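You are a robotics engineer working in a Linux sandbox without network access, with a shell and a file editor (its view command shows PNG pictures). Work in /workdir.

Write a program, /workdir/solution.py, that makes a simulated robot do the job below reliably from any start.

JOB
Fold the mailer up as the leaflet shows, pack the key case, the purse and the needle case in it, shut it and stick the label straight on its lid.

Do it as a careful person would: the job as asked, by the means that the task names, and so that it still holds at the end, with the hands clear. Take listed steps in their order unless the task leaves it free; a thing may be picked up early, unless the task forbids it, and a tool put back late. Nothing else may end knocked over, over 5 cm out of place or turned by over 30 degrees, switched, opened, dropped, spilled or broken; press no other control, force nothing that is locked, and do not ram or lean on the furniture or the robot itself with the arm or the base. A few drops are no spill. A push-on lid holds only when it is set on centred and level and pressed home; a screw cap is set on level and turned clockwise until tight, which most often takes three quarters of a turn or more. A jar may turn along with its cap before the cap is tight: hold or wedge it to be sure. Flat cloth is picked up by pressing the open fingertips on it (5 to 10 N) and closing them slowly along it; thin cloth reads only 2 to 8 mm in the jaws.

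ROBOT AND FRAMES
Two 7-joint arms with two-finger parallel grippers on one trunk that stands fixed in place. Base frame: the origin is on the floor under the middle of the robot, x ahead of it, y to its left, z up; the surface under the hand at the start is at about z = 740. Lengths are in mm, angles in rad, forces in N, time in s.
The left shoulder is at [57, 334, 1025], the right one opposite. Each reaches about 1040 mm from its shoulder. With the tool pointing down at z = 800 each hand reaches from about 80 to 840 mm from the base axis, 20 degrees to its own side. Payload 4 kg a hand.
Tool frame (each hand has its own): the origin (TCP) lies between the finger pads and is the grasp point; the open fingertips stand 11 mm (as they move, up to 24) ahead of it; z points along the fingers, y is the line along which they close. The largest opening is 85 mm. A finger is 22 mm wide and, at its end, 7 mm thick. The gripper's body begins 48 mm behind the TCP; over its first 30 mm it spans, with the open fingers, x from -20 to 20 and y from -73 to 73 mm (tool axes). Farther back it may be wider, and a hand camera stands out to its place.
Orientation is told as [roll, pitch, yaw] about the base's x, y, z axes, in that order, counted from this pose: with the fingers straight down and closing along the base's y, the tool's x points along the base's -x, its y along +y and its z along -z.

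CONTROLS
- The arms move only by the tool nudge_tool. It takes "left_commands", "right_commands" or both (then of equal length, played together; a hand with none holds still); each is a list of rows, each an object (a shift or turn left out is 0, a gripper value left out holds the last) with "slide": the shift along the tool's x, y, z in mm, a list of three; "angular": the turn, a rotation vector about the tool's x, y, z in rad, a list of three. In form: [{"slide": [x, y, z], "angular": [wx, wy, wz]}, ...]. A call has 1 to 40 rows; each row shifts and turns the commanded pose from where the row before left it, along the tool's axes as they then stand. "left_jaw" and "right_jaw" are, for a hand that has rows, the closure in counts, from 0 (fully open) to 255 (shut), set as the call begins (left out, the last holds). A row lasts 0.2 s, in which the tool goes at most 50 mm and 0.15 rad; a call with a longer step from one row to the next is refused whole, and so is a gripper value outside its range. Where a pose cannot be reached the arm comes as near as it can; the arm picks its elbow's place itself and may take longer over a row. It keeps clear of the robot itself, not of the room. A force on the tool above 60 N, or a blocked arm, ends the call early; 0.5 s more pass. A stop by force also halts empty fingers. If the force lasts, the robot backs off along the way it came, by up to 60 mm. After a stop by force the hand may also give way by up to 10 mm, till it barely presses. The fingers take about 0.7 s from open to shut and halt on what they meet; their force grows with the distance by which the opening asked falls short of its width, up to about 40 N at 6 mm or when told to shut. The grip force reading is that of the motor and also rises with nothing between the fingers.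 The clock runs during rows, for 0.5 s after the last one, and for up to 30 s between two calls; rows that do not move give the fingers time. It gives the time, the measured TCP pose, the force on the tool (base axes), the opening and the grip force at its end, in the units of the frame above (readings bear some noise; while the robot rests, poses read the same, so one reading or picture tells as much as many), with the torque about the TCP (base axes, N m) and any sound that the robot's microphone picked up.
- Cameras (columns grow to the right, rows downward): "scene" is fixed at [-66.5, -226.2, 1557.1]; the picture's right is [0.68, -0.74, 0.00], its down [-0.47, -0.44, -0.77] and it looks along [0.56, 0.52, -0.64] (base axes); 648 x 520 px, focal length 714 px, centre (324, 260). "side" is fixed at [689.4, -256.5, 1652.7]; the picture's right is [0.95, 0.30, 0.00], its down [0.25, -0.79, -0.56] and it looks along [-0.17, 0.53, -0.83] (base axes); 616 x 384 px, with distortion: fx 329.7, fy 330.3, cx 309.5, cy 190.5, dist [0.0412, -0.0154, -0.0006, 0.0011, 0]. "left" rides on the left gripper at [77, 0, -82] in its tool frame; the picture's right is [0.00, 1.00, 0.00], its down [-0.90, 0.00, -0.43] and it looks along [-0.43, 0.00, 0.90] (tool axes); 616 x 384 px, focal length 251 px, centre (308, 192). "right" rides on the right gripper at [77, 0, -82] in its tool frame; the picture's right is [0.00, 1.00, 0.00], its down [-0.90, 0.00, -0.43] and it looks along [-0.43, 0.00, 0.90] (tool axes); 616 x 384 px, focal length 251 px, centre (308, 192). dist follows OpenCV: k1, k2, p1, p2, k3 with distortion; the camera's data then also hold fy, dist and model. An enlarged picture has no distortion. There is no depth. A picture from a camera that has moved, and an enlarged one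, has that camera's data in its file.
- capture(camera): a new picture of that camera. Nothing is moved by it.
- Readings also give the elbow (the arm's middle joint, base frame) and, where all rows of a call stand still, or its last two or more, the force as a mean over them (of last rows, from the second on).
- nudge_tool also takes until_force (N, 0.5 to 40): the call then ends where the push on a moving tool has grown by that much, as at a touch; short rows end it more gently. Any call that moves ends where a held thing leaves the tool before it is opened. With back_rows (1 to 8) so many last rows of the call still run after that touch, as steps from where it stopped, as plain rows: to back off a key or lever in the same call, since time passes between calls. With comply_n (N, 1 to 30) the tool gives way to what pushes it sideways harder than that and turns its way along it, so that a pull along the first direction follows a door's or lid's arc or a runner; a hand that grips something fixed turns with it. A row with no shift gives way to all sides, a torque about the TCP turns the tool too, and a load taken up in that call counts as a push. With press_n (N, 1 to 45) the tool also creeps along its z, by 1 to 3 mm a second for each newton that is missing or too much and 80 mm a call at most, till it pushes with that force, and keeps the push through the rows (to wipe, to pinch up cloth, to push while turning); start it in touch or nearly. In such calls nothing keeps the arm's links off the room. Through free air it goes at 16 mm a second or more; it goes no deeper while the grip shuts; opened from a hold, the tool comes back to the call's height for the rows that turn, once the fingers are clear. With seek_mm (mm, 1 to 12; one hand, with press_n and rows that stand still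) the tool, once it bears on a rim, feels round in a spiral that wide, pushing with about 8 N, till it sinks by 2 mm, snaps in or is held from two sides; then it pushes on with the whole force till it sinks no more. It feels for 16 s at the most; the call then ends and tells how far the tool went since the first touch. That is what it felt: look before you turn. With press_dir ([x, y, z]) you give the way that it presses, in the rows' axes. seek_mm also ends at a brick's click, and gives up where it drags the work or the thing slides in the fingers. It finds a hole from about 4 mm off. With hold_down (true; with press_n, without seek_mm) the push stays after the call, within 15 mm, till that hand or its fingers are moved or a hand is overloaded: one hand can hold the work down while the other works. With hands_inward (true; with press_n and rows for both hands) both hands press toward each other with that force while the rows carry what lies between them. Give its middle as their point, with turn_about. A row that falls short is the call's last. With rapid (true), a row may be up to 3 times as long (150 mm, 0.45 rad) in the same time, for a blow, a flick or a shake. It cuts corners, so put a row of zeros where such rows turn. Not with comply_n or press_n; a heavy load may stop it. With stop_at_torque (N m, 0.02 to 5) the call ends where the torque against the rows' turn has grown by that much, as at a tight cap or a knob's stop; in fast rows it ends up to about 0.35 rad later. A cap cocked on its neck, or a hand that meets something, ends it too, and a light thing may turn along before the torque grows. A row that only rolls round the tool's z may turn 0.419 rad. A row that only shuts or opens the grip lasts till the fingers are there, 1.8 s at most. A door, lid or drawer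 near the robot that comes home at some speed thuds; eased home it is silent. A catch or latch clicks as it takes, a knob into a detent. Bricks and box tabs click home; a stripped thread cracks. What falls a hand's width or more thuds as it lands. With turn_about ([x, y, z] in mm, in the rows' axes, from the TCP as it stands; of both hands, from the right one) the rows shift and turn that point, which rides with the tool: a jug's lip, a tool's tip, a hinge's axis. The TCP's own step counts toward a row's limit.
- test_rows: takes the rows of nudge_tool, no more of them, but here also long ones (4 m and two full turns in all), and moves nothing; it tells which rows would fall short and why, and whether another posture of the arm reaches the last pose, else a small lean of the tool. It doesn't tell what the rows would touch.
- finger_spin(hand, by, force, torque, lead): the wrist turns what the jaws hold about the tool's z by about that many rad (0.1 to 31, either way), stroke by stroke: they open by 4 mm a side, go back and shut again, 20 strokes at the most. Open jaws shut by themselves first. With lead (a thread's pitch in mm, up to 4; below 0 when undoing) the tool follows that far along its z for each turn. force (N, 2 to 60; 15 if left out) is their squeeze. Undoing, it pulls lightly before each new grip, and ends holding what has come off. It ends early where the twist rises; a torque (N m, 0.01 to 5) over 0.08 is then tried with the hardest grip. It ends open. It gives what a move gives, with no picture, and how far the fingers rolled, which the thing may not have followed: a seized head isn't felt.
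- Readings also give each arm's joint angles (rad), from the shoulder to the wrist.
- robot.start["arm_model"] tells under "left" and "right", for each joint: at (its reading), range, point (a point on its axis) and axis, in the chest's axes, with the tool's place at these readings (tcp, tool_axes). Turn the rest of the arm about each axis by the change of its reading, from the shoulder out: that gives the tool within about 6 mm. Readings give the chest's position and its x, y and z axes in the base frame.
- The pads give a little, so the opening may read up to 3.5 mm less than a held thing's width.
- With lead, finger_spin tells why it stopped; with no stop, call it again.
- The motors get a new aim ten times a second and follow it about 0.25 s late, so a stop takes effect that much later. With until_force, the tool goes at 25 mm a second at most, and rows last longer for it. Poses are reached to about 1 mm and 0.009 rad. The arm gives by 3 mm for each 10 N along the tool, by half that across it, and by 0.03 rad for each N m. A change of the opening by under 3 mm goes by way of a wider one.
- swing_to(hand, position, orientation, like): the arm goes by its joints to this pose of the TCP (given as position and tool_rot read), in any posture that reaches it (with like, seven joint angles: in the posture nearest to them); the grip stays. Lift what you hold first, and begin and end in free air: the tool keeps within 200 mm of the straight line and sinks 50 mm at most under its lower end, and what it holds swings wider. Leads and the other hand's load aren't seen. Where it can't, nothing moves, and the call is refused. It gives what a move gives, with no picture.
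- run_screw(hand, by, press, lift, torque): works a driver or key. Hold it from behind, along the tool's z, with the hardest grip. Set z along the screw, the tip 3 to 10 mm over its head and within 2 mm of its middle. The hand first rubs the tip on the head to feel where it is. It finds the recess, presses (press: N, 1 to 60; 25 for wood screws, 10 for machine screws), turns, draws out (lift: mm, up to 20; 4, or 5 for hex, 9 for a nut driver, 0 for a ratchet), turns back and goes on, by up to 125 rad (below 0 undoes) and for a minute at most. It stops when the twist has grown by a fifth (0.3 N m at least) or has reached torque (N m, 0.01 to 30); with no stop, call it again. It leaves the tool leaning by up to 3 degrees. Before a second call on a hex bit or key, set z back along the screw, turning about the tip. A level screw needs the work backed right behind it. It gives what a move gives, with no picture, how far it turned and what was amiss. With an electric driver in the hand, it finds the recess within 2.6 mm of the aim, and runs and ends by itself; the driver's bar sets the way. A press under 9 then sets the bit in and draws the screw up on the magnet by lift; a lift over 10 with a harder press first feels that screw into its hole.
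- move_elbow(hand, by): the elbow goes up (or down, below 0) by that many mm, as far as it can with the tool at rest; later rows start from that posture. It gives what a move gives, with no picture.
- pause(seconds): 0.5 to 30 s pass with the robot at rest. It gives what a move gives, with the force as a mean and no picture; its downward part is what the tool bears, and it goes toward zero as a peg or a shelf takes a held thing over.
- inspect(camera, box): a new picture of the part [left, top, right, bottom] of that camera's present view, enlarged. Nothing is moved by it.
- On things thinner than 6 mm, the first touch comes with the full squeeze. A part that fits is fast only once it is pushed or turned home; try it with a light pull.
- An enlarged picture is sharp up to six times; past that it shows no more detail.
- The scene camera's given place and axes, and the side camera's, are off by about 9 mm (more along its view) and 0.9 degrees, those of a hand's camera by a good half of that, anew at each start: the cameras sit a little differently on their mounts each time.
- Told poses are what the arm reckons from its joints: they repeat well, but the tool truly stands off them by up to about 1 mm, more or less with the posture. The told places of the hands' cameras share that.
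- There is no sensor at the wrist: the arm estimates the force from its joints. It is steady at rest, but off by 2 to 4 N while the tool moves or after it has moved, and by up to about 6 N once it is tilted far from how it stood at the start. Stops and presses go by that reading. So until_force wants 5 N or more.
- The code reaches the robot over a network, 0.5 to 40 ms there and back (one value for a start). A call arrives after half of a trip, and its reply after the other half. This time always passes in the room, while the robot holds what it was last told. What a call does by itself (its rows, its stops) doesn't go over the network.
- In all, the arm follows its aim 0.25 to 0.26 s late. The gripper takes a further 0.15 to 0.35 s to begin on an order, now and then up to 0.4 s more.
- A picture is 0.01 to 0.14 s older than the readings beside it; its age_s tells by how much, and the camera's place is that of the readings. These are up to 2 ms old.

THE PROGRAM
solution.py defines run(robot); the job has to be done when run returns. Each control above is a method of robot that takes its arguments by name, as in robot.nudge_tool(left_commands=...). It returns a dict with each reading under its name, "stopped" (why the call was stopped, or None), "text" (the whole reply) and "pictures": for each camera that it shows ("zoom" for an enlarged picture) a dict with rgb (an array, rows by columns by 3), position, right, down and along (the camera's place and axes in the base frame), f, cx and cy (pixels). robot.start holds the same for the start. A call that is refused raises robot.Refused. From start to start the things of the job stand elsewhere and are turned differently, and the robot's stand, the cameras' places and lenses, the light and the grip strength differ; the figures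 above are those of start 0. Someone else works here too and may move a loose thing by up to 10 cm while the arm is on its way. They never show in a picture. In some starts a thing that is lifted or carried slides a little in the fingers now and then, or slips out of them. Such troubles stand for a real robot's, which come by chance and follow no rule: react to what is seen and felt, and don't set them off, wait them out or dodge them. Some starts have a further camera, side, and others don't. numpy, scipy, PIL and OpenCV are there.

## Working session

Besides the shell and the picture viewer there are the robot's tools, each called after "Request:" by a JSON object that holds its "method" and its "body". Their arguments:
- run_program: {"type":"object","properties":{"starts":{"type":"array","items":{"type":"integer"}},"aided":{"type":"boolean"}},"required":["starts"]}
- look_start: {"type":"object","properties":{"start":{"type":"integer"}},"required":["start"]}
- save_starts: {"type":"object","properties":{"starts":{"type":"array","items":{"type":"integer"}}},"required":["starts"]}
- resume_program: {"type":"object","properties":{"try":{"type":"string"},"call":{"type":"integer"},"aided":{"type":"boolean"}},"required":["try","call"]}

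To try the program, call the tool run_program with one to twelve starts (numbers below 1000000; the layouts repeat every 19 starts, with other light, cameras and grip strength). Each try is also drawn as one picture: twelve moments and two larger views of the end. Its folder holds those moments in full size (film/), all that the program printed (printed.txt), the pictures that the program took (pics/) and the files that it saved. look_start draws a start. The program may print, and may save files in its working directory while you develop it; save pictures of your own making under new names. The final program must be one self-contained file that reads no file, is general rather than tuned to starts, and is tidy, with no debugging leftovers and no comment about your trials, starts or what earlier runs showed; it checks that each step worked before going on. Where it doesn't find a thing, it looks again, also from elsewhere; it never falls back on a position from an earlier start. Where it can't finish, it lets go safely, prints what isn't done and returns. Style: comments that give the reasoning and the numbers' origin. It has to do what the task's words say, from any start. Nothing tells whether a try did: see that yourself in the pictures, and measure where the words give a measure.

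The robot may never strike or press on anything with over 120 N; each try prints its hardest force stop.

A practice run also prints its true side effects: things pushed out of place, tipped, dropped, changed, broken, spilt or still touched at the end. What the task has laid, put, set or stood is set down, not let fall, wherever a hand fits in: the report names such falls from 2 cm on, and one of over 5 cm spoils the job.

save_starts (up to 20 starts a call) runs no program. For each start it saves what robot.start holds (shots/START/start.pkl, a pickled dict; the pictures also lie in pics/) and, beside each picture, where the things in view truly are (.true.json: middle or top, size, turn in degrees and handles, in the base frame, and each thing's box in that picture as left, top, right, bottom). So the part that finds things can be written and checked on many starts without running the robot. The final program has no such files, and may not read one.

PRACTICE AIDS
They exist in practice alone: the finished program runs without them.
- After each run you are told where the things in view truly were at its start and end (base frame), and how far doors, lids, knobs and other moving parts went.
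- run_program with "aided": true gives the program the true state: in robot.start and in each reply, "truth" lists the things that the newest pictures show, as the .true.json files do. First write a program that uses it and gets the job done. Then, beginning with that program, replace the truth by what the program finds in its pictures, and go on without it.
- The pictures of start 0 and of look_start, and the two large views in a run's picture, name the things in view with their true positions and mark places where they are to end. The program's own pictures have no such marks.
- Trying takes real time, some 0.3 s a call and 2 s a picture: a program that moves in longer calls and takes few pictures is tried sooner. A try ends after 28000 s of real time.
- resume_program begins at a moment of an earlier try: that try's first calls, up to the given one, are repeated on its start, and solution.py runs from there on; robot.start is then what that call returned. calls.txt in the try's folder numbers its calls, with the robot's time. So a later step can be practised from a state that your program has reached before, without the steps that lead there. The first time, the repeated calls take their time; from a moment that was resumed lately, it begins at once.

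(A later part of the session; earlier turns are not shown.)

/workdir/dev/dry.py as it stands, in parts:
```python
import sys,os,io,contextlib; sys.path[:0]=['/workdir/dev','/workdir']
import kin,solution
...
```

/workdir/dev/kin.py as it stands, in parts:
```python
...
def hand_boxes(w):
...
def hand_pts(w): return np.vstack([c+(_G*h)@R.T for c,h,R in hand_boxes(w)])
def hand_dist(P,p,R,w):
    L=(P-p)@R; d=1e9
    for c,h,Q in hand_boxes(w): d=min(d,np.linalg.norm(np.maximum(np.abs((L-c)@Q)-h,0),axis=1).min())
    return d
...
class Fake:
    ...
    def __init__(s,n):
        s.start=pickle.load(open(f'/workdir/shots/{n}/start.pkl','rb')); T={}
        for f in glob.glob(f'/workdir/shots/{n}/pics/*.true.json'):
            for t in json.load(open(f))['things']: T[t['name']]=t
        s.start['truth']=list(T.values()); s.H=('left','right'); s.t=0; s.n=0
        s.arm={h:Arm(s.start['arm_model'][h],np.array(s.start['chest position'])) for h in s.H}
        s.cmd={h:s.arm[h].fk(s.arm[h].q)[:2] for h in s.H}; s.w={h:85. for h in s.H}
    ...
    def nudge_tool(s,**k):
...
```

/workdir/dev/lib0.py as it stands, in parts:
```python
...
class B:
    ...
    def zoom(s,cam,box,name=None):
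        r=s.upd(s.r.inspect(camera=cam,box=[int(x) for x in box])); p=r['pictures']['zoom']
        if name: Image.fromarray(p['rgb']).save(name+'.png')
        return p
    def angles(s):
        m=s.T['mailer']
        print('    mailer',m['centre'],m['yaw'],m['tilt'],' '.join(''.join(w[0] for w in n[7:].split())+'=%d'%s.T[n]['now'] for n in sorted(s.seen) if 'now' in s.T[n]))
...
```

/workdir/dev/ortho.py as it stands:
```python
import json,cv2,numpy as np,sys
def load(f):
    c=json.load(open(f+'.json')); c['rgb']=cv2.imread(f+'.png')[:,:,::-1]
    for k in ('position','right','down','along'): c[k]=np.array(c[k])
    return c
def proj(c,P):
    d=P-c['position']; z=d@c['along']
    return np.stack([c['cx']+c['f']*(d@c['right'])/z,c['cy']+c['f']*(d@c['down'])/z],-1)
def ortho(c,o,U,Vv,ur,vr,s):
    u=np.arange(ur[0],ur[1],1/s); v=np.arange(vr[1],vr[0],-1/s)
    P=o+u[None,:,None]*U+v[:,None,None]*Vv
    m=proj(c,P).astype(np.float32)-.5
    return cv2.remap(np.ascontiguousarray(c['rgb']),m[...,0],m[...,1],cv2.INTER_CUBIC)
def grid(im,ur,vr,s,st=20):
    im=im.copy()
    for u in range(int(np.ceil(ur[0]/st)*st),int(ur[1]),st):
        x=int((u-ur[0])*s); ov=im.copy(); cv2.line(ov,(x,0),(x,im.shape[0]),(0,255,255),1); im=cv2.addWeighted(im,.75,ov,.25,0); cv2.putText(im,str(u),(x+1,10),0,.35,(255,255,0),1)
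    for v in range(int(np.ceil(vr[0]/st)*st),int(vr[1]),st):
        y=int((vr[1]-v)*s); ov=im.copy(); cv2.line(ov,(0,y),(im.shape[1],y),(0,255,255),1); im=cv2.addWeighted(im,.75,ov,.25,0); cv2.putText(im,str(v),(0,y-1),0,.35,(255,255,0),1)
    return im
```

Request:
{"method": "resume_program", "body": {"try": "014_start12", "call": 19, "aided": true}}

```text
start 12: the program ran to its end; ended at 129 s after 55 calls; force stops 0; side effects: or box is still touched; or box front is still touched; picture: runs/015_start12/film.png
truly, at the start (base frame, mm): mailer middle [516.0, 251.0, 741.0], turned -89.0 degrees; key case middle [454.0, 633.0, 748.0], turned 70.0 degrees; mailer inside top [520.0, 251.0, 743.0], turned -89.0 degrees; purse middle [682.0, 603.0, 749.0], turned 159.0 degrees; needle case middle [645.0, 478.0, 748.0], turned 106.0 degrees; label middle [651.0, 0.0, 815.0], turned -75.0 degrees; mailer right front ear middle [425.0, 126.0, 741.0], turned to -0.0 degrees (shut 90.0, open 0.0); mailer left inner wall middle [511.0, 459.0, 741.0], turned to 0.0 degrees (shut 90.0, open 0.0); mailer right wall top middle [521.0, 80.0, 741.0], turned to 0.0 degrees (shut 90.0, open 0.0); mailer right inner wall middle [521.0, 43.0, 741.0], turned to 0.0 degrees (shut 90.0, open 0.0); mailer right outer wall middle [520.0, 118.0, 741.0], turned to 0.0 degrees (shut 90.0, open 0.0); mailer left wall top middle [512.0, 421.0, 741.0], turned to 0.0 degrees (shut 90.0, open 0.0); mailer front wall middle [421.0, 248.0, 741.0], turned to 0.0 degrees (shut 90.0, open 0.0); mailer left outer wall middle [513.0, 384.0, 741.0], turned to 0.0 degrees (shut 90.0, open 0.0); mailer left front ear middle [419.0, 371.0, 741.0], turned to -0.0 degrees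 (shut 90.0, open 0.0); mailer left back ear middle [608.0, 375.0, 741.0], turned to 0.0 degrees (shut 90.0, open 0.0)
truly, at the end (base frame, mm): mailer middle [526.0, 256.0, 741.0], turned -89.0 degrees; key case middle [454.0, 633.0, 748.0], turned 70.0 degrees; mailer inside top [530.0, 256.0, 743.0], turned -89.0 degrees; purse middle [682.0, 603.0, 749.0], turned 159.0 degrees; needle case middle [645.0, 478.0, 748.0], turned 106.0 degrees; label middle [651.0, 0.0, 815.0], turned -75.0 degrees; mailer front wall middle [471.0, 255.0, 775.0], turned to 100.3 degrees (shut 90.0, open 0.0); mailer back wall middle [622.0, 258.0, 741.0], turned to 0.0 degrees (shut 90.0, open 0.0); mailer left front ear middle [452.0, 372.0, 777.0], turned to -36.4 degrees (shut 90.0, open 0.0); mailer right outer wall middle [529.0, 123.0, 742.0], turned to 0.1 degrees (shut 90.0, open 0.0); mailer right back ear middle [623.0, 135.0, 742.0], turned to 0.0 degrees (shut 90.0, open 0.0); mailer right front ear middle [457.0, 137.0, 777.0], turned to -36.4 degrees (shut 90.0, open 0.0); mailer left outer wall middle [524.0, 389.0, 742.0], turned to 0.1 degrees (shut 90.0, open 0.0); mailer left back ear middle [619.0, 380.0, 742.0], turned to 0.2 degrees (shut 90.0, open 0.0); mailer lid middle [717.0, 260.0, 742.0], turned to -0.0 degrees (shut 90.0, open 0.0); mailer right wall top middle [530.0, 85.0, 742.0], turned to -0.0 degrees (shut 90.0, open 0.0)
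truly, parts that move: mailer right front ear turns from 90 (shut) to 0 (open) degrees: -0 at the start, -75.3 to -0 on the way, -36.4 at the end; mailer left inner wall turns from 90 (shut) to 0 (open) degrees: 0 at the start, 0 to 0 on the way, 0 at the end; mailer right wall top turns from 90 (shut) to 0 (open) degrees: 0 at the start, 0 to 0 on the way, -0 at the end; mailer right inner wall turns from 90 (shut) to 0 (open) degrees: 0 at the start, 0 to 0 on the way, 0 at the end; mailer right outer wall turns from 90 (shut) to 0 (open) degrees: 0 at the start, 0 to 0.7 on the way, 0.1 at the end; mailer left wall top turns from 90 (shut) to 0 (open) degrees: 0 at the start, -0.1 to 0 on the way, -0.1 at the end; mailer front wall turns from 90 (shut) to 0 (open) degrees: 0 at the start, 0 to 160.5 on the way, 100.3 at the end; mailer left outer wall turns from 90 (shut) to 0 (open) degrees: 0 at the start, 0 to 0.3 on the way, 0.1 at the end
   start [-115.9   41.4] F [-9.1  4.9] hold [ 0.3  1.5 31.8] 526.0 36.5
   a [-117.4   38.9] F [-14.9   8.5] hold [-0.1  1.8 31.5] 526.0 34.3
   arc 42 [-113.3   44.6] F [-16.6   8.2] hold [-0.2  1.7 31.6] 526.0 39.9
   arc 48 [-107.1   50.8] F [-15.9  12.5] hold [-0.1  1.8 31.4] 526.0 47.4
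   arc 54 [-100.3   56.4] F [-13.7  14.5] hold [-0.2  2.  31.3] 526.0 54.4
   arc 60 [-92.7  61.2] F [-11.7  16.2] hold [-0.1  2.  31.3] 526.0 62.1
   free [-132.    40.6] F [2.  1.5] hold [ 0.2  1.4 31.8] 526.0 28.2
   at 75 [-75.4  53.4] F [-1.7 -0.5] hold [ 0.1  1.8 31.6] 526.0 78.6
   back [-110.9   23.8] F [0.5 1.2] hold [ 0.3  1.8 31.5] 526.0 43.9
   at 90 [-57.7  57.2] F [-1.5 -0.5] hold [ 0.2  1.6 31.7] 526.0 94.4
   back [-98.7  38.1] F [-0.1  2.4] hold [ 0.   1.8 31.7] 526.0 57.2
   at 105 [-40.4  57.5] F [-2.3  1.7] hold [ 0.2  1.7 31.7] 526.0 110.9
   back [-92.1  43.7] F [1.  1.1] hold [ 0.2  2.  32. ] 526.0 63.7
   at 120 [-26.7  52.3] F [-1.9  0.7] hold [ 0.3  2.2 31.9] 526.0 124.6
   held [-26.7  52.3] F [-0.8  0.6] hold [ 0.2  2.  31.7] 526.0 124.6
   back [-84.2  48.3] F [3.  1.2] hold [ 0.4  1.9 32.1] 526.0 73.5
   free [-84.4  48.8] F [2.7 1.2] hold [ 1.2  1.1 32.4] 526.0 73.5
   at 135 [-16.1  44.2] F [-4.8  2.1] hold [ 1.   1.4 32.5] 526.0 136.9
   back [-68.   56.1] F [ 1.  -0.3] hold [ 1.1  1.2 32.7] 526.0 85.1
   at 150 [-8.4 35.3] F [-7.8  9. ] hold [ 0.7  2.2 32. ] 526.0 147.5
   back [-59.3  58.1] F [1. 3.] hold [ 1.3  1.6 32.7] 526.0 93.1
   at 165 [-2.1 22.9] F [-8.7 12.7] hold [ 0.8  1.9 32. ] 526.0 160.5
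   back [-51.8  59.6] F [0.1 1.9] hold [ 1.   1.4 32.2] 526.0 100.3
   20s [-51.8  59.5] F [-0.6  1.3] hold [ 0.9  1.3 31.9] 526.0 100.3
```

```bash
cd /workdir
cat > dev/tops.py <<'EOF'
import sys; sys.path.insert(0,'/workdir/dev')
from ortho import *
import glob
ims=[]
for n in range(19):
    T={}
    for f in glob.glob(f'/workdir/shots/{n}/pics/*.true.json'):
        for t in json.load(open(f))['things']: T[t['name']]=t
    s=.27; ur=(-850,450); vr=(150,1150)
    acc=[]
    for cam in ('scene','side'):
        try: c=load(f'/workdir/shots/{n}/pics/000_{cam}')
        except: continue
        acc.append(ortho(c,np.array([0,0,740.]),np.array([0,-1.,0]),np.array([1.,0,0]),ur,vr,s))
    im=acc[0].copy()
    if len(acc)>1:
        k=im.sum(2)==0; im[k]=acc[1][k]
    im=(255*(im/255.)**.7).astype(np.uint8)
    for x in (300,400,500): cv2.line(im,(0,int((vr[1]-x)*s)),(im.shape[1],int((vr[1]-x)*s)),(255,255,0),1)
    cv2.line(im,(int(850*s),0),(int(850*s),300),(255,255,0),1)
    cv2.putText(im,str(n),(3,18),0,.7,(255,0,0),2); ims.append(im)
    print(n,[(k[:5],T[k]['centre'][:2],T[k]['yaw']) for k in ('mailer','label') if k in T],[k for k in T if not k.startswith('mailer') and k not in('label','key case','purse','needle case')])
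ims.append(ims[0]*0)
cv2.imwrite('/workdir/tmp/a.png',np.vstack([np.hstack(ims[i:i+4]) for i in range(0,20,4)])[:,:,::-1])
EOF
python3 dev/tops.py
```

```text
0 [('maile', [414.0, 255.0], -94.0), ('label', [679.0, -31.0], -53.0)] []
1 [('maile', [412.0, 205.0], -101.0), ('label', [719.0, -3.0], -98.0)] []
2 [('maile', [451.0, 257.0], -97.0), ('label', [777.0, 87.0], -72.0)] ['top frame', 'pocket wall', 'leather gusset']
3 [('maile', [409.0, 266.0], -97.0), ('label', [575.0, 5.0], -78.0)] ['leather gusset', 'label feeder']
4 [('maile', [593.0, 240.0], -105.0), ('label', [727.0, -20.0], -127.0)] ['lid', 'button tin', 'top frame']
5 [('maile', [472.0, 286.0], -111.0), ('label', [587.0, 20.0], -124.0)] ['leather gusset', 'pocket wall', 'label feeder']
6 [('maile', [474.0, 230.0], -85.0), ('label', [733.0, -69.0], -87.0)] []
7 [('maile', [446.0, 264.0], 30.0), ('label', [583.0, -4.0], -73.0)] ['label feeder', 'top frame', 'leather gusset']
8 [('maile', [372.0, 331.0], -105.0), ('label', [668.0, 40.0], -59.0)] ['leather gusset']
9 [('maile', [527.0, 213.0], -120.0), ('label', [695.0, -71.0], -91.0)] ['top frame']
10 [('maile', [451.0, 184.0], -98.0), ('label', [672.0, -25.0], -119.0)] ['leather gusset', 'pocket wall', 'top frame']
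11 [('maile', [419.0, 266.0], -86.0), ('label', [641.0, -2.0], -107.0)] ['leather gusset']
12 [('maile', [516.0, 251.0], -89.0), ('label', [651.0, 0.0], -75.0)] []
13 [('maile', [564.0, 178.0], -68.0), ('label', [788.0, -24.0], -117.0)] []
14 [('maile', [477.0, 252.0], -118.0), ('label', [602.0, -50.0], -90.0)] []
15 [('maile', [600.0, 301.0], -117.0), ('label', [757.0, -6.0], -103.0)] []
16 [('maile', [610.0, 221.0], -86.0), ('label', [769.0, -1.0], -91.0)] ['lid', 'button tin']
17 [('maile', [446.0, 377.0], -64.0), ('label', [606.0, 61.0], -65.0)] ['leather gusset', 'pocket wall']
18 [('maile', [487.0, 353.0], -93.0), ('label', [641.0, 30.0], -69.0)] ['top frame', 'pocket wall', 'frame rest', 'leather gusset']
```

View /workdir/tmp/a.png

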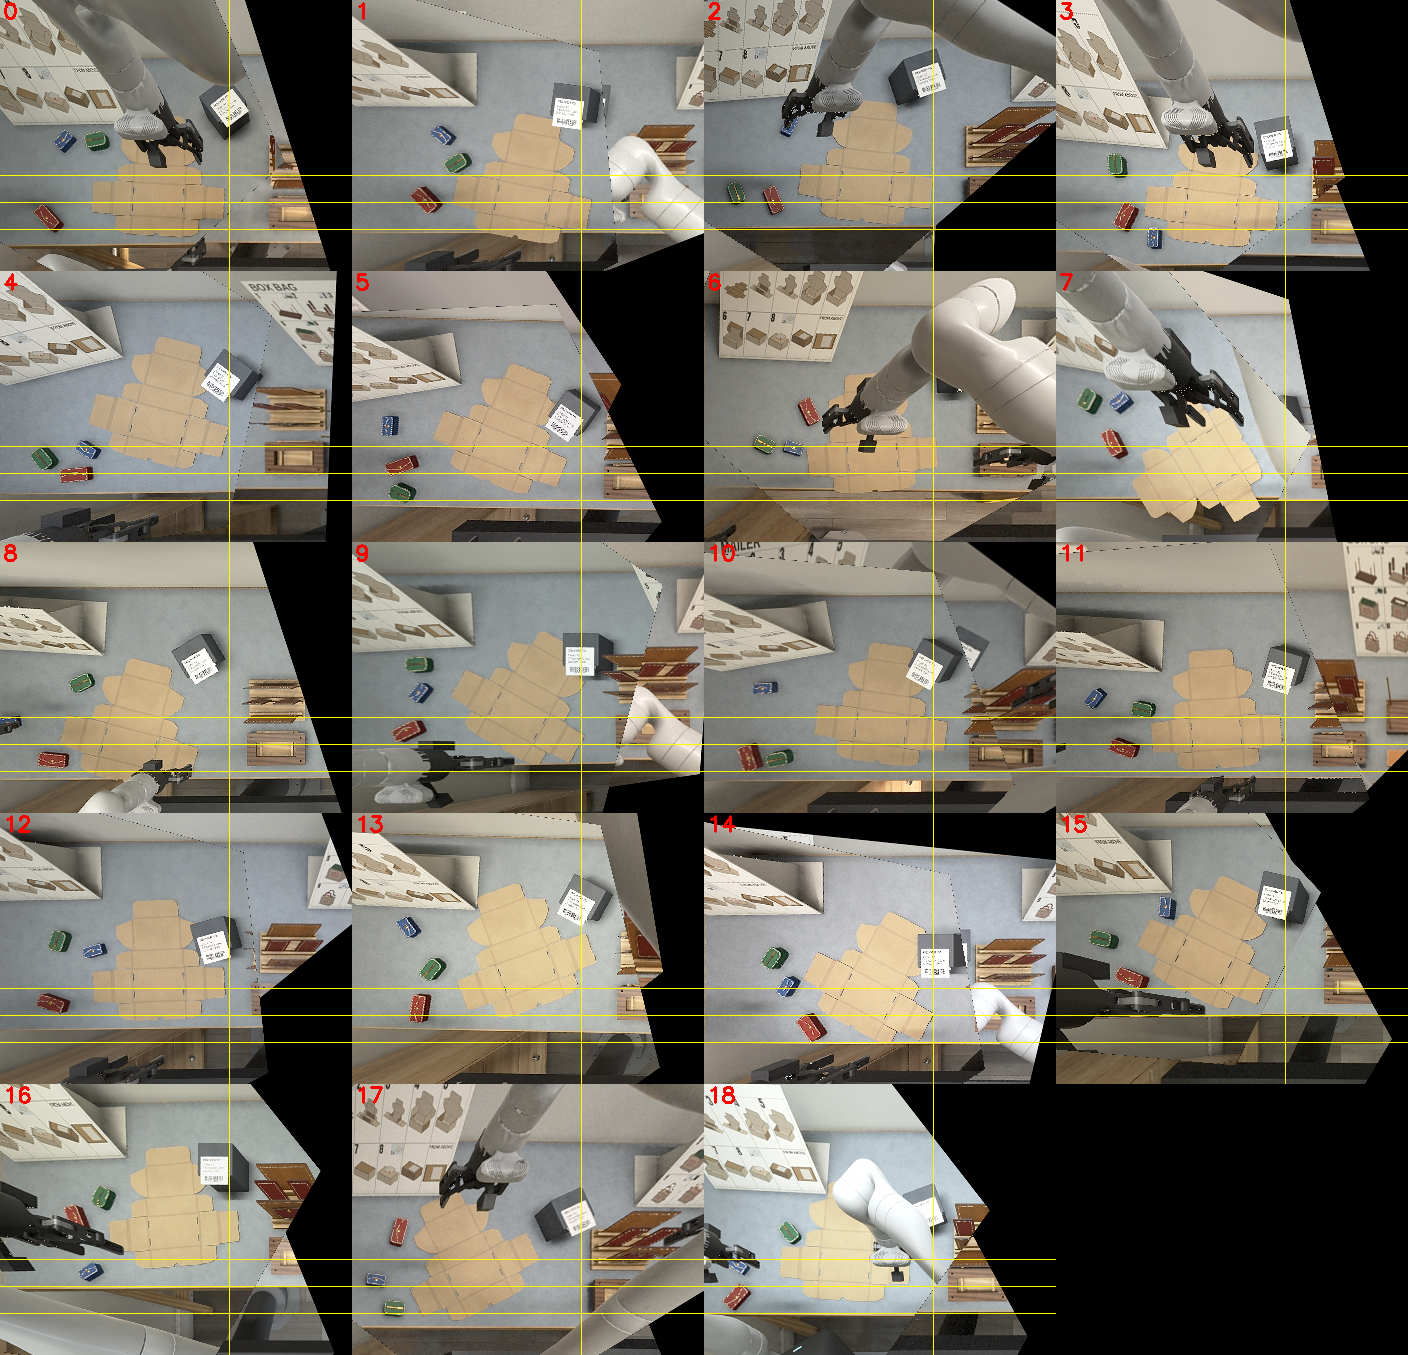

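```bash
cd /workdir; ls runs/003_start12/pics | grep json | tr '\n' ' '; cat > tmp/o.py <<'EOF'
import sys; sys.path.insert(0,'/workdir/dev')
from ortho import *
import glob
a=np.radians(-88.7); U=np.array([np.cos(a),np.sin(a),0]); Vv=np.array([-np.sin(a),np.cos(a),0])
for f in sorted(glob.glob('/workdir/runs/003_start12/pics/*zoom.json')):
    c=load(f[:-5]); 
    d=c['along']+ (c['rgb'].shape[1]/2-c['cx'])/c['f']*c['right']+(c['rgb'].shape[0]/2-c['cy'])/c['f']*c['down']
    P=c['position']+d*(742-c['position'][2])/d[2]-np.array([516,251,742]); print(f[-13:],round(c['f']),c['position'].round(),round(P@U),round(P@Vv))
EOF
python3 tmp/o.py
```

```text
000_left.json 000_right.json 000_scene.json 000_side.json 002_left.json 005_left.json 006_zoom.json 008_left.json 009_zoom.json 012_left.json 013_zoom.json 015_left.json 016_zoom.json 018_left.json 019_zoom.json 022_left.json 023_zoom.json 025_left.json 026_zoom.json 029_right.json 031_right.json 033_right.json 006_zoom.json 515 [456. 121. 967.] 127 -97
009_zoom.json 515 [457. 381. 969.] -133 -90
013_zoom.json 515 [576. 177. 969.] 75 23
016_zoom.json 515 [596. 364. 967.] -111 49
019_zoom.json 515 [615. 334. 967.] -81 69
023_zoom.json 515 [616. 335. 967.] -83 70
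026_zoom.json 515 [516. 252. 969.] -2 -34
```

```bash
cd /workdir; cat > dev/model.py <<'EOF'
import numpy as np
def mirror(p): return [(-u,v) for u,v in p[::-1]]
def sym(p): return p+mirror(p)
# name: parent, hinge point (u,v), outward direction, outline
WING=[(87,132),(106,139),(125,150),(140,164),(149,184),(149,224),(87,246)]
EAR=[(95,65),(141,65),(152.5,76),(152.5,117),(141,128),(95,128)]
PANELS={'base':(None,None,None,sym([(98.2,-61.4),(98.2,61.4)])),
 'front':('base',(0,-61.4),(0,-1),sym([(11,-130.5),(95,-130.5),(95,-61.4)])+[(-8,-123),(0,-119.5),(8,-123)]),
 'back':('base',(0,61.4),(0,1),sym([(95,61.4),(95,130.2)])),
 'lid':('back',(0,130.2),(0,1),sym([(88,130.2),(88,249.6)])),
 'tuck':('lid',(0,249.6),(0,1),sym([(82.5,249.6),(82.5,289),(79.5,300),(71.5,308.5),(60,311.5)]))}
for s,n in((1,'R'),(-1,'L')):
    f=lambda p,t=1:[(s*u,t*v) for u,v in p][::s*t]
    PANELS['outer'+n]=('base',(s*98.2,0),(s,0),f([(98.2,-63.5),(167.3,-63.5),(167.3,63.5),(98.2,63.5)]))
    PANELS['top'+n]=('outer'+n,(s*167.3,0),(s,0),f([(167.3,-59.5),(174.1,-59.5),(174.1,59.5),(167.3,59.5)]))
    PANELS['inner'+n]=('top'+n,(s*174.1,0),(s,0),f([(174.1,-59.5),(242,-56.5),(242,-44),(245,-44),(245,-22),(242,-22),(242,22),(245,22),(245,44),(242,44),(242,56.5),(174.1,59.5)]))
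    PANELS['earF'+n]=('front',(s*95,0),(s,0),f(EAR,-1))
    PANELS['earB'+n]=('back',(s*95,0),(s,0),f(EAR))
    PANELS['wing'+n]=('lid',(s*87,0),(s,0),f(WING))
def frames(ang):
    F={'base':(np.eye(3),np.array([0,0,1.5]))}
    for n,(par,h,d,_) in PANELS.items():
        if par is None: continue
        a=np.radians(ang.get(n,0)); k=np.array([d[1],-d[0],0.]); K=np.array([[0,0,k[1]],[0,0,-k[0]],[-k[1],k[0],0]])
        Q=np.eye(3)+np.sin(a)*K+(1-np.cos(a))*K@K; h=np.array([*h,0.]); R,t=F[par]; F[n]=(R@Q,t+R@(h-Q@h))
    return F
EOF
cat > tmp/o.py <<'EOF'
import sys; sys.path.insert(0,'/workdir/dev')
from ortho import *
from model import *
a=np.radians(-88.7); U=np.array([np.cos(a),np.sin(a),0]); Vv=np.array([-np.sin(a),np.cos(a),0])
out=[]
for f,ur,vr in (('016_zoom',(-170,-30),(40,230)),('018_left',(-170,-30),(130,320)),('009_zoom',(-255,-80),(-145,45))):
    c=load('/workdir/runs/003_start12/pics/'+f); s=3.3
    im=grid(ortho(c,np.array([516,251,743.]),U,Vv,ur,vr,s),ur,vr,s)
    for n,p in PANELS.items():
        q=np.array(p[3]); cv2.polylines(im,[(np.c_[(q[:,0]-ur[0])*s,(vr[1]-q[:,1])*s]*16).astype(np.int32)],True,(255,0,0),1,cv2.LINE_AA,4)
    out.append(im)
cv2.imwrite('/workdir/tmp/a.png',np.hstack(out)[:,:,::-1])
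EOF
python3 tmp/o.py
```

```text
(no output)
```

View /workdir/tmp/a.png

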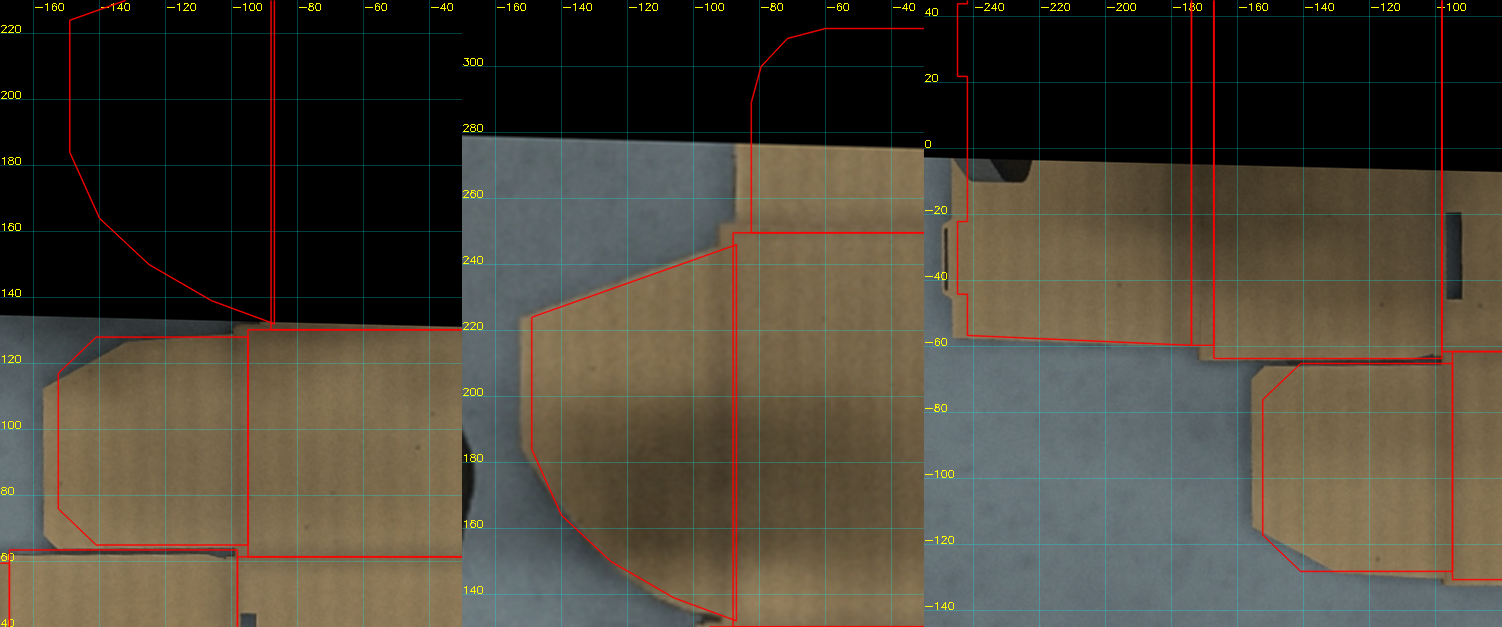

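```bash
cd /workdir
cat > dev/core.py <<'EOF'
import numpy as np
import cv2
from scipy.spatial.transform import Rotation

HANDS = ('left', 'right')
TIP = 24.0            # the shut fingertips stand this far ahead of the TCP
CARD = 3.0            # thickness of the board; its creases lie at half of that


class Failed(Exception):
    """A step that could not be done."""


def sind(a):
    return np.sin(np.radians(a))


def cosd(a):
    return np.cos(np.radians(a))


def vec(*a):
    return np.array(a, float)


def unit(v):
    return np.asarray(v, float) / np.linalg.norm(v)


def wrap(a, period=360.0):
    return (a + period / 2) % period - period / 2


def turn(rotvec):
    return cv2.Rodrigues(np.asarray(rotvec, float))[0]


def turn_z(a):
    return turn([0, 0, np.radians(a)])


# A pose is six numbers: where the shut fingertips are (x, y, z), how many degrees the hand
# leans from upright toward x and toward y, and the bearing of the tool's x (the camera's side).
# Poses are blended number by number, so the wrist always turns the way that is meant.

def axes_of(pose):
    return turn(np.radians([-pose[4], pose[3], 0])) @ turn_z(pose[5]) @ np.diag([1., -1, -1])


def tcp_of(pose):
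    return pose[:3] - TIP * axes_of(pose)[:, 2]


def pose_from(tcp, axes, near_spin):
    up = -axes[:, 2]
    lean = up[:2] / max(np.hypot(*up[:2]), 1e-9) * np.degrees(np.arccos(np.clip(up[2], -1, 1)))
    x = turn(np.radians([lean[1], -lean[0], 0])) @ axes[:, 0]
    spin = near_spin + wrap(np.degrees(np.arctan2(x[1], x[0])) - near_spin)
    return np.r_[tcp + TIP * axes[:, 2], lean, spin]


def raised(pose, dz):
    return pose + vec(0, 0, dz, 0, 0, 0)


# Corners of the shut fingers' end, from the tip, in tool axes: the pads and their backing.
TIP_CORNERS = np.array([[sx * x, sy * y, z] for x, y, z in ((11, 6.3, 0), (7, 12.5, -6.5))
                        for sx in (-1, 1) for sy in (-1, 1)])


def touching(point, normal, hold, pads_only=False):
    """The pose in which the fingers' foremost corner along `normal` lies at `point`.

    `hold` is (lean, lean, spin). Across the normal, level, the fingers stay centred on the point.
    """
    corners = (TIP_CORNERS[:4] if pads_only else TIP_CORNERS) @ axes_of(np.r_[0, 0, 0, hold]).T
    depth = corners @ unit(normal)
    weight = np.exp((depth - depth.max()) / 0.5)
    offset = weight @ corners / weight.sum()
    offset += unit(normal) * (depth.max() - offset @ unit(normal))
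    across = np.cross(normal, [0, 0, 1])
    if np.linalg.norm(across) > 1e-3:
        offset -= unit(across) * (offset @ unit(across))
    else:
        offset[:2] = 0
    return np.r_[point - offset, hold]


class Arms:
    """Both arms: turns lists of poses into the rows of nudge_tool."""

    def __init__(self, robot):
        self.robot = robot
        self.reading = robot.start
        self.aim = {hand: self.pose(hand, 90.0) for hand in HANDS}

    def note(self, reply):
        if 'left_position' in reply:
            self.reading = reply
        return reply

    def pose(self, hand, near_spin=None):
        axes = Rotation.from_euler('xyz', self.reading[hand + '_tool_rot']).as_matrix() @ np.diag([-1., 1, -1])
        return pose_from(np.array(self.reading[hand + '_position'], float), axes,
                         self.aim[hand][5] if near_spin is None else near_spin)

    def force(self, hand):
        return np.array(self.reading[hand + '_contact_force'], float)

    def width(self, hand):
        return self.reading[hand + '_grip_width']

    def rows(self, paths, speed, spin_rate):
        """Rows for hands that pass their n-th poses at the same time; a row lasts 0.2 s."""
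        at = {hand: self.aim[hand] for hand in paths}
        rows = {hand: [] for hand in paths}
        for i in range(max(map(len, paths.values()))):
            goal = {hand: path[min(i, len(path) - 1)] for hand, path in paths.items()}
            count = max(max(np.linalg.norm(tcp_of(goal[h]) - tcp_of(at[h])) / (0.2 * speed),
                            (np.hypot(*(goal[h] - at[h])[3:5]) + abs(goal[h][5] - at[h][5])) / (0.2 * spin_rate))
                        for h in paths)
            count = max(1, int(np.ceil(count - 1e-6)))
            for hand in paths:
                steps = np.linspace(at[hand], goal[hand], count + 1)
                for a, b in zip(steps, steps[1:]):
                    axes = axes_of(a)
                    rows[hand].append({'slide': (axes.T @ (tcp_of(b) - tcp_of(a))).tolist(),
                                       'angular': Rotation.from_matrix(axes.T @ axes_of(b)).as_rotvec().tolist()})
            at = goal
        return rows, at

    def move(self, paths, speed=200.0, spin_rate=40.0, jaws=None, wait=0, loaded=False, **options):
        """Moves hands along {hand: [poses]}; jaws is {hand: opening in mm}.

        The arm is soft, so under load (`loaded`) the aim, not the reading, is where the next
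        move starts from. Returns why the move was stopped, or None.
        """
        paths = {hand: [np.asarray(p, float) for p in path] for hand, path in paths.items()}
        rows, goal = self.rows(paths, speed, spin_rate)
        for hand in rows:
            rows[hand] += [{'slide': [0, 0, 0]}] * wait
        for hand, opening in (jaws or {}).items():
            options[hand + '_jaw'] = int(np.clip(round((85.3 - opening) / 0.336), 0, 255)) if opening else 255
        stopped = None
        for first in range(0, len(next(iter(rows.values()))), 40):
            reply = self.note(self.robot.nudge_tool(
                **{hand + '_commands': r[first:first + 40] for hand, r in rows.items()}, **options))
            stopped = reply['stopped'] or ('out of reach' if 'short by' in reply['text'] else None)
            if stopped:
                break
        for hand in paths:
            self.aim[hand] = goal[hand]
            now = self.pose(hand)
            adrift = np.linalg.norm(now[:3] - goal[hand][:3]) > 1.5 or np.abs(now[3:] - goal[hand][3:]).max() > 0.8
            if stopped or 'press_n' in options or (adrift and not loaded):
                self.aim[hand] = now
        return stopped

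    def go(self, paths, **options):
        """A move that has to get through."""
        stopped = self.move(paths, **options)
        if stopped:
            raise Failed('a move was stopped: ' + stopped[:90])

    def press(self, hand, newtons, direction=(0, 0, -1), path=None, wait=3, **options):
        way = axes_of(self.aim[hand]).T @ unit(direction)
        return self.move({hand: path or [self.aim[hand]]}, wait=wait, press_n=newtons,
                         press_dir=way.tolist(), **options)


# The blank, as measured flat: u to the right and v toward the lid, from the middle of the bottom.
# Each panel: the panel it hangs on, a point of its crease, the way it points, its outline.

def both_sides(points):
    return points + [(-u, v) for u, v in points[::-1]]


PANELS = {
    'bottom': (None, None, None, both_sides([(98.2, -61.4), (98.2, 61.4)])),
    'front': ('bottom', (0, -61.4), (0, -1), both_sides(
        [(0.1, -119.5), (7.8, -122.7), (11, -130.5), (95, -130.5), (95, -61.4)])),
    'back': ('bottom', (0, 61.4), (0, 1), both_sides([(95, 61.4), (95, 130.2)])),
    'lid': ('back', (0, 130.2), (0, 1), both_sides([(87, 130.2), (87, 249.6)])),
    'flap': ('lid', (0, 249.6), (0, 1), both_sides(
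        [(82.5, 249.6), (82.5, 289), (79.5, 300), (71.5, 308.5), (60, 311.5)])),
}
EAR = [(95, 65), (148.5, 65), (152.5, 69), (152.5, 113.5), (127.5, 127), (95, 128.3)]
SIDE_PANELS = {
    'outer': ('bottom', 98.2, [(98.2, -63.5), (167.3, -63.5), (167.3, 63.5), (98.2, 63.5)]),
    'top': ('outer', 167.3, [(167.3, -59.5), (174.1, -59.5), (174.1, 59.5), (167.3, 59.5)]),
    'inner': ('top', 174.1, [(174.1, -59.5), (242, -56.5), (242, -44), (245, -44), (245, -22), (242, -22),
                             (242, 22), (245, 22), (245, 44), (242, 44), (242, 56.5), (174.1, 59.5)]),
    'front ear': ('front', 95, [(u, -v) for u, v in EAR[::-1]]),
    'back ear': ('back', 95, EAR),
    'wing': ('lid', 87, [(87, 132), (103, 136), (125, 151), (140, 167), (149, 184), (149, 224), (87, 246)]),
}
SIDE = {'left': -1, 'right': 1}
for _side, _s in SIDE.items():
    for _name, (_parent, _u, _outline) in SIDE_PANELS.items():
        PANELS[f'{_side} {_name}'] = (_parent if _parent in PANELS else f'{_side} {_parent}', (_s * _u, 0), (_s, 0),
                                      [(_s * u, v) for u, v in _outline][::_s])


def panel_frames(angles):
    """For each panel, the turn and shift that take its flat outline to its folded place."""
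    frames = {'bottom': (np.eye(3), vec(0, 0, CARD / 2))}
    for name, (parent, point, way, _) in PANELS.items():
        if parent:
            fold = turn(np.radians(angles.get(name, 0.0)) * vec(way[1], -way[0], 0))
            axes, shift = frames[parent]
            point = vec(*point, 0)
            frames[name] = axes @ fold, shift + axes @ (point - fold @ point)
    return frames


class Mailer:
    """Where the mailer is believed to lie and how far each crease is folded, in degrees."""

    def __init__(self, centre, yaw):
        self.centre, self.yaw = np.array(centre, float), yaw
        self.angles = {name: 0.0 for name in PANELS if name != 'bottom'}

    def way(self, direction):
        return turn_z(self.yaw) @ np.asarray(direction, float)

    def out(self, pose):
        """A pose in the mailer's frame, given in the robot's."""
        pose = np.asarray(pose, float)
        return np.r_[self.centre + self.way(pose[:3]), self.way([*pose[3:5], 0])[:2], pose[5] + self.yaw]

    def into(self, pose):
        back = turn_z(-self.yaw)
        return np.r_[back @ (pose[:3] - self.centre), (back @ [*pose[3:5], 0])[:2], pose[5] - self.yaw]
EOF
cat > dev/chk.py <<'EOF'
import sys; sys.path[:0]=['/workdir/dev','/workdir']
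import numpy as np, pickle, kin, cv2
from core import *
ST=pickle.load(open('/workdir/shots/12/start.pkl','rb'))
def _samples():
    S={}
    for n,p in PANELS.items():
        q=np.array(p[3],np.float32); pts=[]
        for a,b in zip(q,np.roll(q,-1,0)): pts+=list(np.linspace(a,b,int(np.linalg.norm(b-a)/3)+2))
        lo,hi=q.min(0),q.max(0)
        pts+=[(u,v) for u in np.arange(lo[0],hi[0],5) for v in np.arange(lo[1],hi[1],5) if cv2.pointPolygonTest(q,(float(u),float(v)),False)>0]
        S[n]=np.c_[np.array(pts),np.zeros(len(pts))]
    return S
S=_samples()
PART=['pad','backing','link1','link2','knuckle']*2+['palm','cyl','backbox','camera','cambar','vision','wrist']
def clear(pose,w,ang,skip=()):
    "per panel: clearance and hand part; the pads and backing are left out for panels in skip"
    F=panel_frames(ang); R=axes_of(pose); p=tcp_of(pose); out={}; B=kin.hand_boxes(w)
    for n,(A,t) in F.items():
        L=(S[n]@A.T+t-p)@R; best=(1e9,'')
        if np.linalg.norm(L-[0,0,-80],axis=1).min()>200: continue
        for (c,h,Q),nm in zip(B,PART):
            if n in skip and nm in('pad','backing'): continue
            e=np.abs((L-c)@Q)-h; d=(np.linalg.norm(np.maximum(e,0),axis=1)+np.minimum(e.max(1),0)).min()-1.5
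            best=min(best,(d,nm))
        out[n]=best
    z=[((p+(c+(kin._G*h)@Q.T)@R.T)[:,2].min(),nm) for (c,h,Q),nm in zip(B,PART) if nm not in('pad','backing')]; out['table']=min(z)
    return out
def check(tag,hand,seq,other=None,skip=(),oskip=('bottom',),places=((400,260),(470,260),(440,200),(440,330)),lim=8,w=0,ow=0):
    "seq: list of (pose, angles[, width[, other pose]]) in the mailer frame"
    worst={}; dense=[]
    seq=[(np.array(s[0],float),s[1],s[2] if len(s)>2 else w,np.array(s[3],float) if len(s)>3 else other) for s in seq]
    for i,(a,b) in enumerate(zip(seq,seq[1:]+seq[-1:])):
        n=max(1,int(max(np.linalg.norm(a[0][:3]-b[0][:3])/12,np.abs(a[0][3:]-b[0][3:]).max()/8)))
        for f in np.arange(n)/n:
            dense.append((i+f,a[0]+f*(b[0]-a[0]),{k:a[1].get(k,0)*(1-f)+f*b[1].get(k,0) for k in PANELS},a[2]*(1-f)+f*b[2],None if a[3] is None else a[3]+f*(b[3]-a[3])))
    def note(k,d,nm,i):
        if d<worst.get(k,(1e9,))[0]: worst[k]=(round(d),nm,round(i,1))
    for i,pose,ang,ww,o in dense:
        for n,(d,nm) in clear(pose,ww,ang,skip).items(): note(n,d,nm,i)
        if o is not None:
            for n,(d,nm) in clear(o,ow,ang,oskip).items(): note('O:'+n,d,nm,i)
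            note('hands',min(kin.hand_dist(tcp_of(pose)+kin.hand_pts(ww)@axes_of(pose).T,tcp_of(o),axes_of(o),ow),kin.hand_dist(tcp_of(o)+kin.hand_pts(ow)@axes_of(o).T,tcp_of(pose),axes_of(pose),ww))-10,'',i)
    msg=' '.join('%s:%d(%s@%s)'%(k,*v) for k,v in worst.items() if v[0]<lim)
    for c in places:
        m=Mailer([*c,740],-90)
        for h,ps in ((hand,[(d[0],d[1]) for d in dense]),([x for x in HANDS if x!=hand][0],[(d[0],d[4]) for d in dense[::4] if d[4] is not None])):
            if not ps: continue
            arm=kin.Arm(ST['arm_model'][h],np.array(ST['chest position'])); s=pose_from(*arm.fk(arm.q)[:2],90)
            mid=np.r_[450,330 if h=='left' else 100,950,0,0,90]; bad=[]
            for q in list(np.linspace(s,mid,8))+list(np.linspace(mid,m.out(ps[0][1]),14)): arm.q=arm.ik(tcp_of(q),axes_of(q))[0]
            for i,q in ps:
                q=m.out(q); arm.q,e,g=arm.ik(tcp_of(q),axes_of(q))
                if e>1.5 or g>.01: bad.append((round(i,1),e,[j+1 for j in range(7) if min(arm.q[j]-arm.lim[j,0],arm.lim[j,1]-arm.q[j])<1e-3]))
            if bad: msg+=' | REACH %s %s @%s..%s %.0fmm J%s'%(h,c,bad[0][0],bad[-1][0],max(b[1] for b in bad),max(bad,key=lambda b:b[1])[2])
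    print(tag,'->',msg or 'ok')
EOF
cat > dev/paths.py <<'EOF'
from core import *

def crease_moment(angle):
    return min(angle, 12.6 + 0.3 * angle)

def crease_angle(moment, rest=0.0):
    return max(rest + moment, (moment - 12.6) / 0.3)

def rest_after(angle):
    return max(0.0, 0.7 * (angle - 18))

def on_panel(angles, name, u, v, face=-1):
    axes, shift = panel_frames(angles)[name]
    return axes @ vec(u, v, face * CARD / 2) + shift, axes[:, 2]

def front_push(a, u=-25):
    hold=(0,0,90); ang={'front':a}
    if a<=90:
        p,n=on_panel(ang,'front',u,-130.5); p[2]=max(1,p[2]-20+a/12)
        return touching(p,(0,1,0),hold),ang
    p,n=on_panel(ang,'front',u,-61.4-57)
    return touching(p,n,hold),ang

def back_seq(u=30,top=137):
    out=[]; rl=0
    for a,s,lean in [(0,250,0),(5,250,0),(10,250,0),(15,250,0),(20,250,0),(26,250,0),(33,250,3),(40,250,8),(47,245,12),(53,215,15),(60,188,15),(70,160,15),(85,128,15),(100,100,15),(112,80,12),(125,62,8),(top,60,5)]:
        M=crease_moment(a); l=crease_angle(M*max(0,s-69)/s*190/176,rl); rl=max(rl,rest_after(l)); t=M*max(0,s-188)/s*190/165
        ang={'back':a,'lid':l,'flap':t,'front':84}
        p,n=on_panel(ang,'flap' if s>188 else 'lid' if s>69 else 'back',u,61.4+s)
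        out.append((touching(p,n if a>45 else (0,-1,0),(0,lean,90)),ang))
    return out

def ear_push(side,end,b,wall=84):
    s=SIDE[side]; e=-1 if end=='front' else 1
    ang={'front':wall,'back':wall,'lid':9,f'{side} {end} ear':b}
    p,n=on_panel(ang,f'{side} {end} ear',s*(95+44),e*(61.4+22))
    f=np.clip((b-60)/80,0,1)
    hold=(s*(45-25*f),-e*(20*f if end=='back' else 0),260 if side=='left' else 270)
    return touching(p,n,hold),ang
EOF
cat > tmp/d1.py <<'EOF'
import sys; sys.path[:0]=['/workdir/dev']
from chk import *
from paths import *
check('front','left',[front_push(a) for a in (0,20,40,60,80,90,100,120,137)],other=vec(0,30,6,40,0,90),skip=['front'])
q=back_seq()
for p,a in q: print(p.round(),{k:round(v) for k,v in a.items()})
check('back','left',q,other=vec(200,0,-8,30,0,180),ow=85,skip=['back','lid','flap'],oskip=['right inner'])
check('back','left',q,other=vec(200,0,-8,30,0,0),ow=85,skip=['back','lid','flap'],oskip=['right inner'])
for side in HANDS:
  s=SIDE[side]
  for end in('front','back'):
    q=[ear_push(side,end,b) for b in range(0,150,12)]
    if end=='back':
        for p,a in q: a[side+' front ear']=90
    check(side+end,side,q,other=vec(-s*30,0,6,-s*35,0,270 if side=='left' else 260),skip=[f'{side} {end} ear'])
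EOF
python3 tmp/d1.py
```

```text
front ->  | REACH left (400, 260) @0.0..2.0 20mm J[4]
[ 30. 322.  -0.   0.   0.  90.] {'back': 0, 'lid': 0, 'flap': 0, 'front': 84}
[ 30. 320.  36.   0.   0.  90.] {'back': 5, 'lid': 4, 'flap': 1, 'front': 84}
[ 30. 312.  70.   0.   0.  90.] {'back': 10, 'lid': 8, 'flap': 3, 'front': 84}
[ 30. 299. 104.   0.   0.  90.] {'back': 15, 'lid': 12, 'flap': 4, 'front': 84}
[ 30. 284. 131.   0.   0.  90.] {'back': 20, 'lid': 15, 'flap': 5, 'front': 84}
[ 30. 266. 156.   0.   0.  90.] {'back': 26, 'lid': 16, 'flap': 6, 'front': 84}
[ 30. 241. 182.   0.   3.  90.] {'back': 33, 'lid': 18, 'flap': 6, 'front': 84}
[ 30. 204. 207.   0.   8.  90.] {'back': 40, 'lid': 22, 'flap': 7, 'front': 84}
[ 30. 162. 220.   0.  12.  90.] {'back': 47, 'lid': 27, 'flap': 7, 'front': 84}
[ 30. 137. 198.   0.  15.  90.] {'back': 53, 'lid': 28, 'flap': 4, 'front': 84}
[ 30. 113. 177.   0.  15.  90.] {'back': 60, 'lid': 28, 'flap': 0, 'front': 84}
[ 30.  85. 154.   0.  15.  90.] {'back': 70, 'lid': 27, 'flap': 0, 'front': 84}
[ 30.  58. 123.   0.  15.  90.] {'back': 85, 'lid': 26, 'flap': 0, 'front': 84}
[30. 45. 94.  0. 15. 90.] {'back': 100, 'lid': 21, 'flap': 0, 'front': 84}
[30. 41. 73.  0. 12. 90.] {'back': 112, 'lid': 14, 'flap': 0, 'front': 84}
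[30. 38. 52.  0.  8. 90.] {'back': 125, 'lid': 7, 'flap': 0, 'front': 84}
[30. 29. 43.  0.  5. 90.] {'back': 137, 'lid': 7, 'flap': 0, 'front': 84}
back -> flap:4(knuckle@10.0) | REACH left (470, 260) @0.0..2.0 3mm J[4]
back -> flap:4(knuckle@10.0) | REACH left (470, 260) @0.0..2.0 3mm J[4]
leftfront -> left front ear:0(link2@11.0)
leftback -> left outer:7(pad@7.0) left front ear:1(knuckle@11.0) left back ear:6(link1@0.0) left wing:7(backbox@7.0)
rightfront -> right front ear:3(link2@10.0)
rightback -> right front ear:-1(knuckle@12.0) right back ear:5(link1@0.0) right wing:6(link2@0.0)
```

```bash
cd /workdir; cat > tmp/d2.py <<'EOF'
import sys; sys.path[:0]=['/workdir/dev']
from chk import *
from paths import *
import itertools
def ev(end,b,hold,r,h,other):
    e=-1 if end=='front' else 1
    ang={'front':86,'back':86,'lid':9,f'right {end} ear':b,**({'right '+other+' ear':85} if other else {})}
    p,n=on_panel(ang,f'right {end} ear',95+r,e*(61.4+h))
    pose=touching(p,n,hold)
    c=clear(pose,0,ang,[f'right {end} ear']); c.pop('bottom',0); c.pop('right outer',0)
    return min(c.values())
for end,other in(('back',None),('front','back')):
  for spin in (270,235,180,90):
    print(end,'spin',spin)
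    for b in (0,45,90,115,142):
        e=-1 if end=='front' else 1
        res=sorted(((min(ev(end,b,(lu,-e*lv,spin),44,28,other)[0],14)-.02*np.hypot(lu-30,lv-15),lu,lv) for lu in (0,10,20,30,40,50) for lv in (0,10,20,30)),reverse=True)[:3]
        print('  ',b,[(round(a),lu,lv) for a,lu,lv in res],end='')
    print()
EOF
time python3 tmp/d2.py
```

```text
back spin 270
   0 [(9, 50, 0), (8, 50, 10), (7, 50, 20)]   45 [(14, 40, 10), (14, 50, 20), (14, 50, 10)]   90 [(14, 30, 20), (14, 40, 20), (14, 30, 30)]   115 [(14, 30, 20), (14, 40, 20), (14, 30, 30)]   142 [(14, 30, 20), (14, 20, 20), (14, 30, 30)]
back spin 235
   0 [(10, 50, 30), (9, 50, 0), (9, 50, 20)]   45 [(14, 50, 20), (14, 50, 10), (14, 50, 30)]   90 [(14, 30, 20), (14, 40, 20), (14, 30, 30)]   115 [(14, 30, 20), (14, 40, 20), (14, 50, 20)]   142 [(14, 40, 20), (14, 30, 30), (14, 40, 30)]
back spin 180
   0 [(7, 50, 0), (4, 50, 10), (4, 50, 30)]   45 [(14, 50, 20), (14, 50, 10), (14, 50, 30)]   90 [(14, 50, 10), (14, 50, 0), (11, 30, 20)]   115 [(12, 10, 20), (10, 50, 0), (9, 50, 10)]   142 [(4, 0, 20), (4, 10, 20), (3, 20, 20)]
back spin 90
   0 [(9, 50, 0), (8, 50, 10), (7, 50, 20)]   45 [(14, 40, 10), (14, 50, 20), (14, 50, 10)]   90 [(14, 40, 20), (14, 40, 10), (14, 30, 30)]   115 [(14, 20, 30), (14, 50, 20), (14, 50, 10)]   142 [(9, 50, 10), (8, 0, 30), (7, 10, 30)]
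front spin 270
   0 [(9, 50, 0), (8, 50, 10), (7, 50, 20)]   45 [(14, 40, 10), (14, 40, 0), (14, 50, 20)]   90 [(12, 50, 0), (12, 40, 0), (12, 50, 10)]   115 [(12, 40, 0), (12, 50, 0), (8, 50, 10)]   142 [(13, 50, 0), (11, 40, 0), (8, 30, 0)]
front spin 235
   0 [(9, 50, 0), (7, 50, 10), (6, 50, 20)]   45 [(14, 40, 10), (14, 40, 0), (14, 40, 30)]   90 [(12, 40, 0), (12, 30, 0), (11, 50, 0)]   115 [(10, 20, 0), (9, 50, 0), (8, 30, 0)]   142 [(14, 40, 0), (13, 50, 0), (11, 30, 0)]
front spin 180
   0 [(7, 50, 0), (4, 40, 0), (4, 50, 10)]   45 [(14, 40, 0), (14, 50, 20), (14, 50, 10)]   90 [(12, 30, 0), (12, 40, 0), (12, 50, 0)]   115 [(9, 50, 0), (8, 30, 0), (8, 40, 0)]   142 [(1, 50, 0), (0, 40, 0), (-1, 20, 10)]
front spin 90
   0 [(9, 50, 0), (8, 50, 10), (7, 50, 20)]   45 [(14, 40, 10), (14, 40, 0), (14, 50, 20)]   90 [(12, 50, 0), (12, 40, 0), (12, 50, 10)]   115 [(12, 50, 0), (8, 50, 10), (1, 40, 10)]   142 [(5, 50, 10), (0, 50, 0), (-2, 50, 20)]
real	0m8.883s
user	0m9.039s
sys	0m0.048s
```

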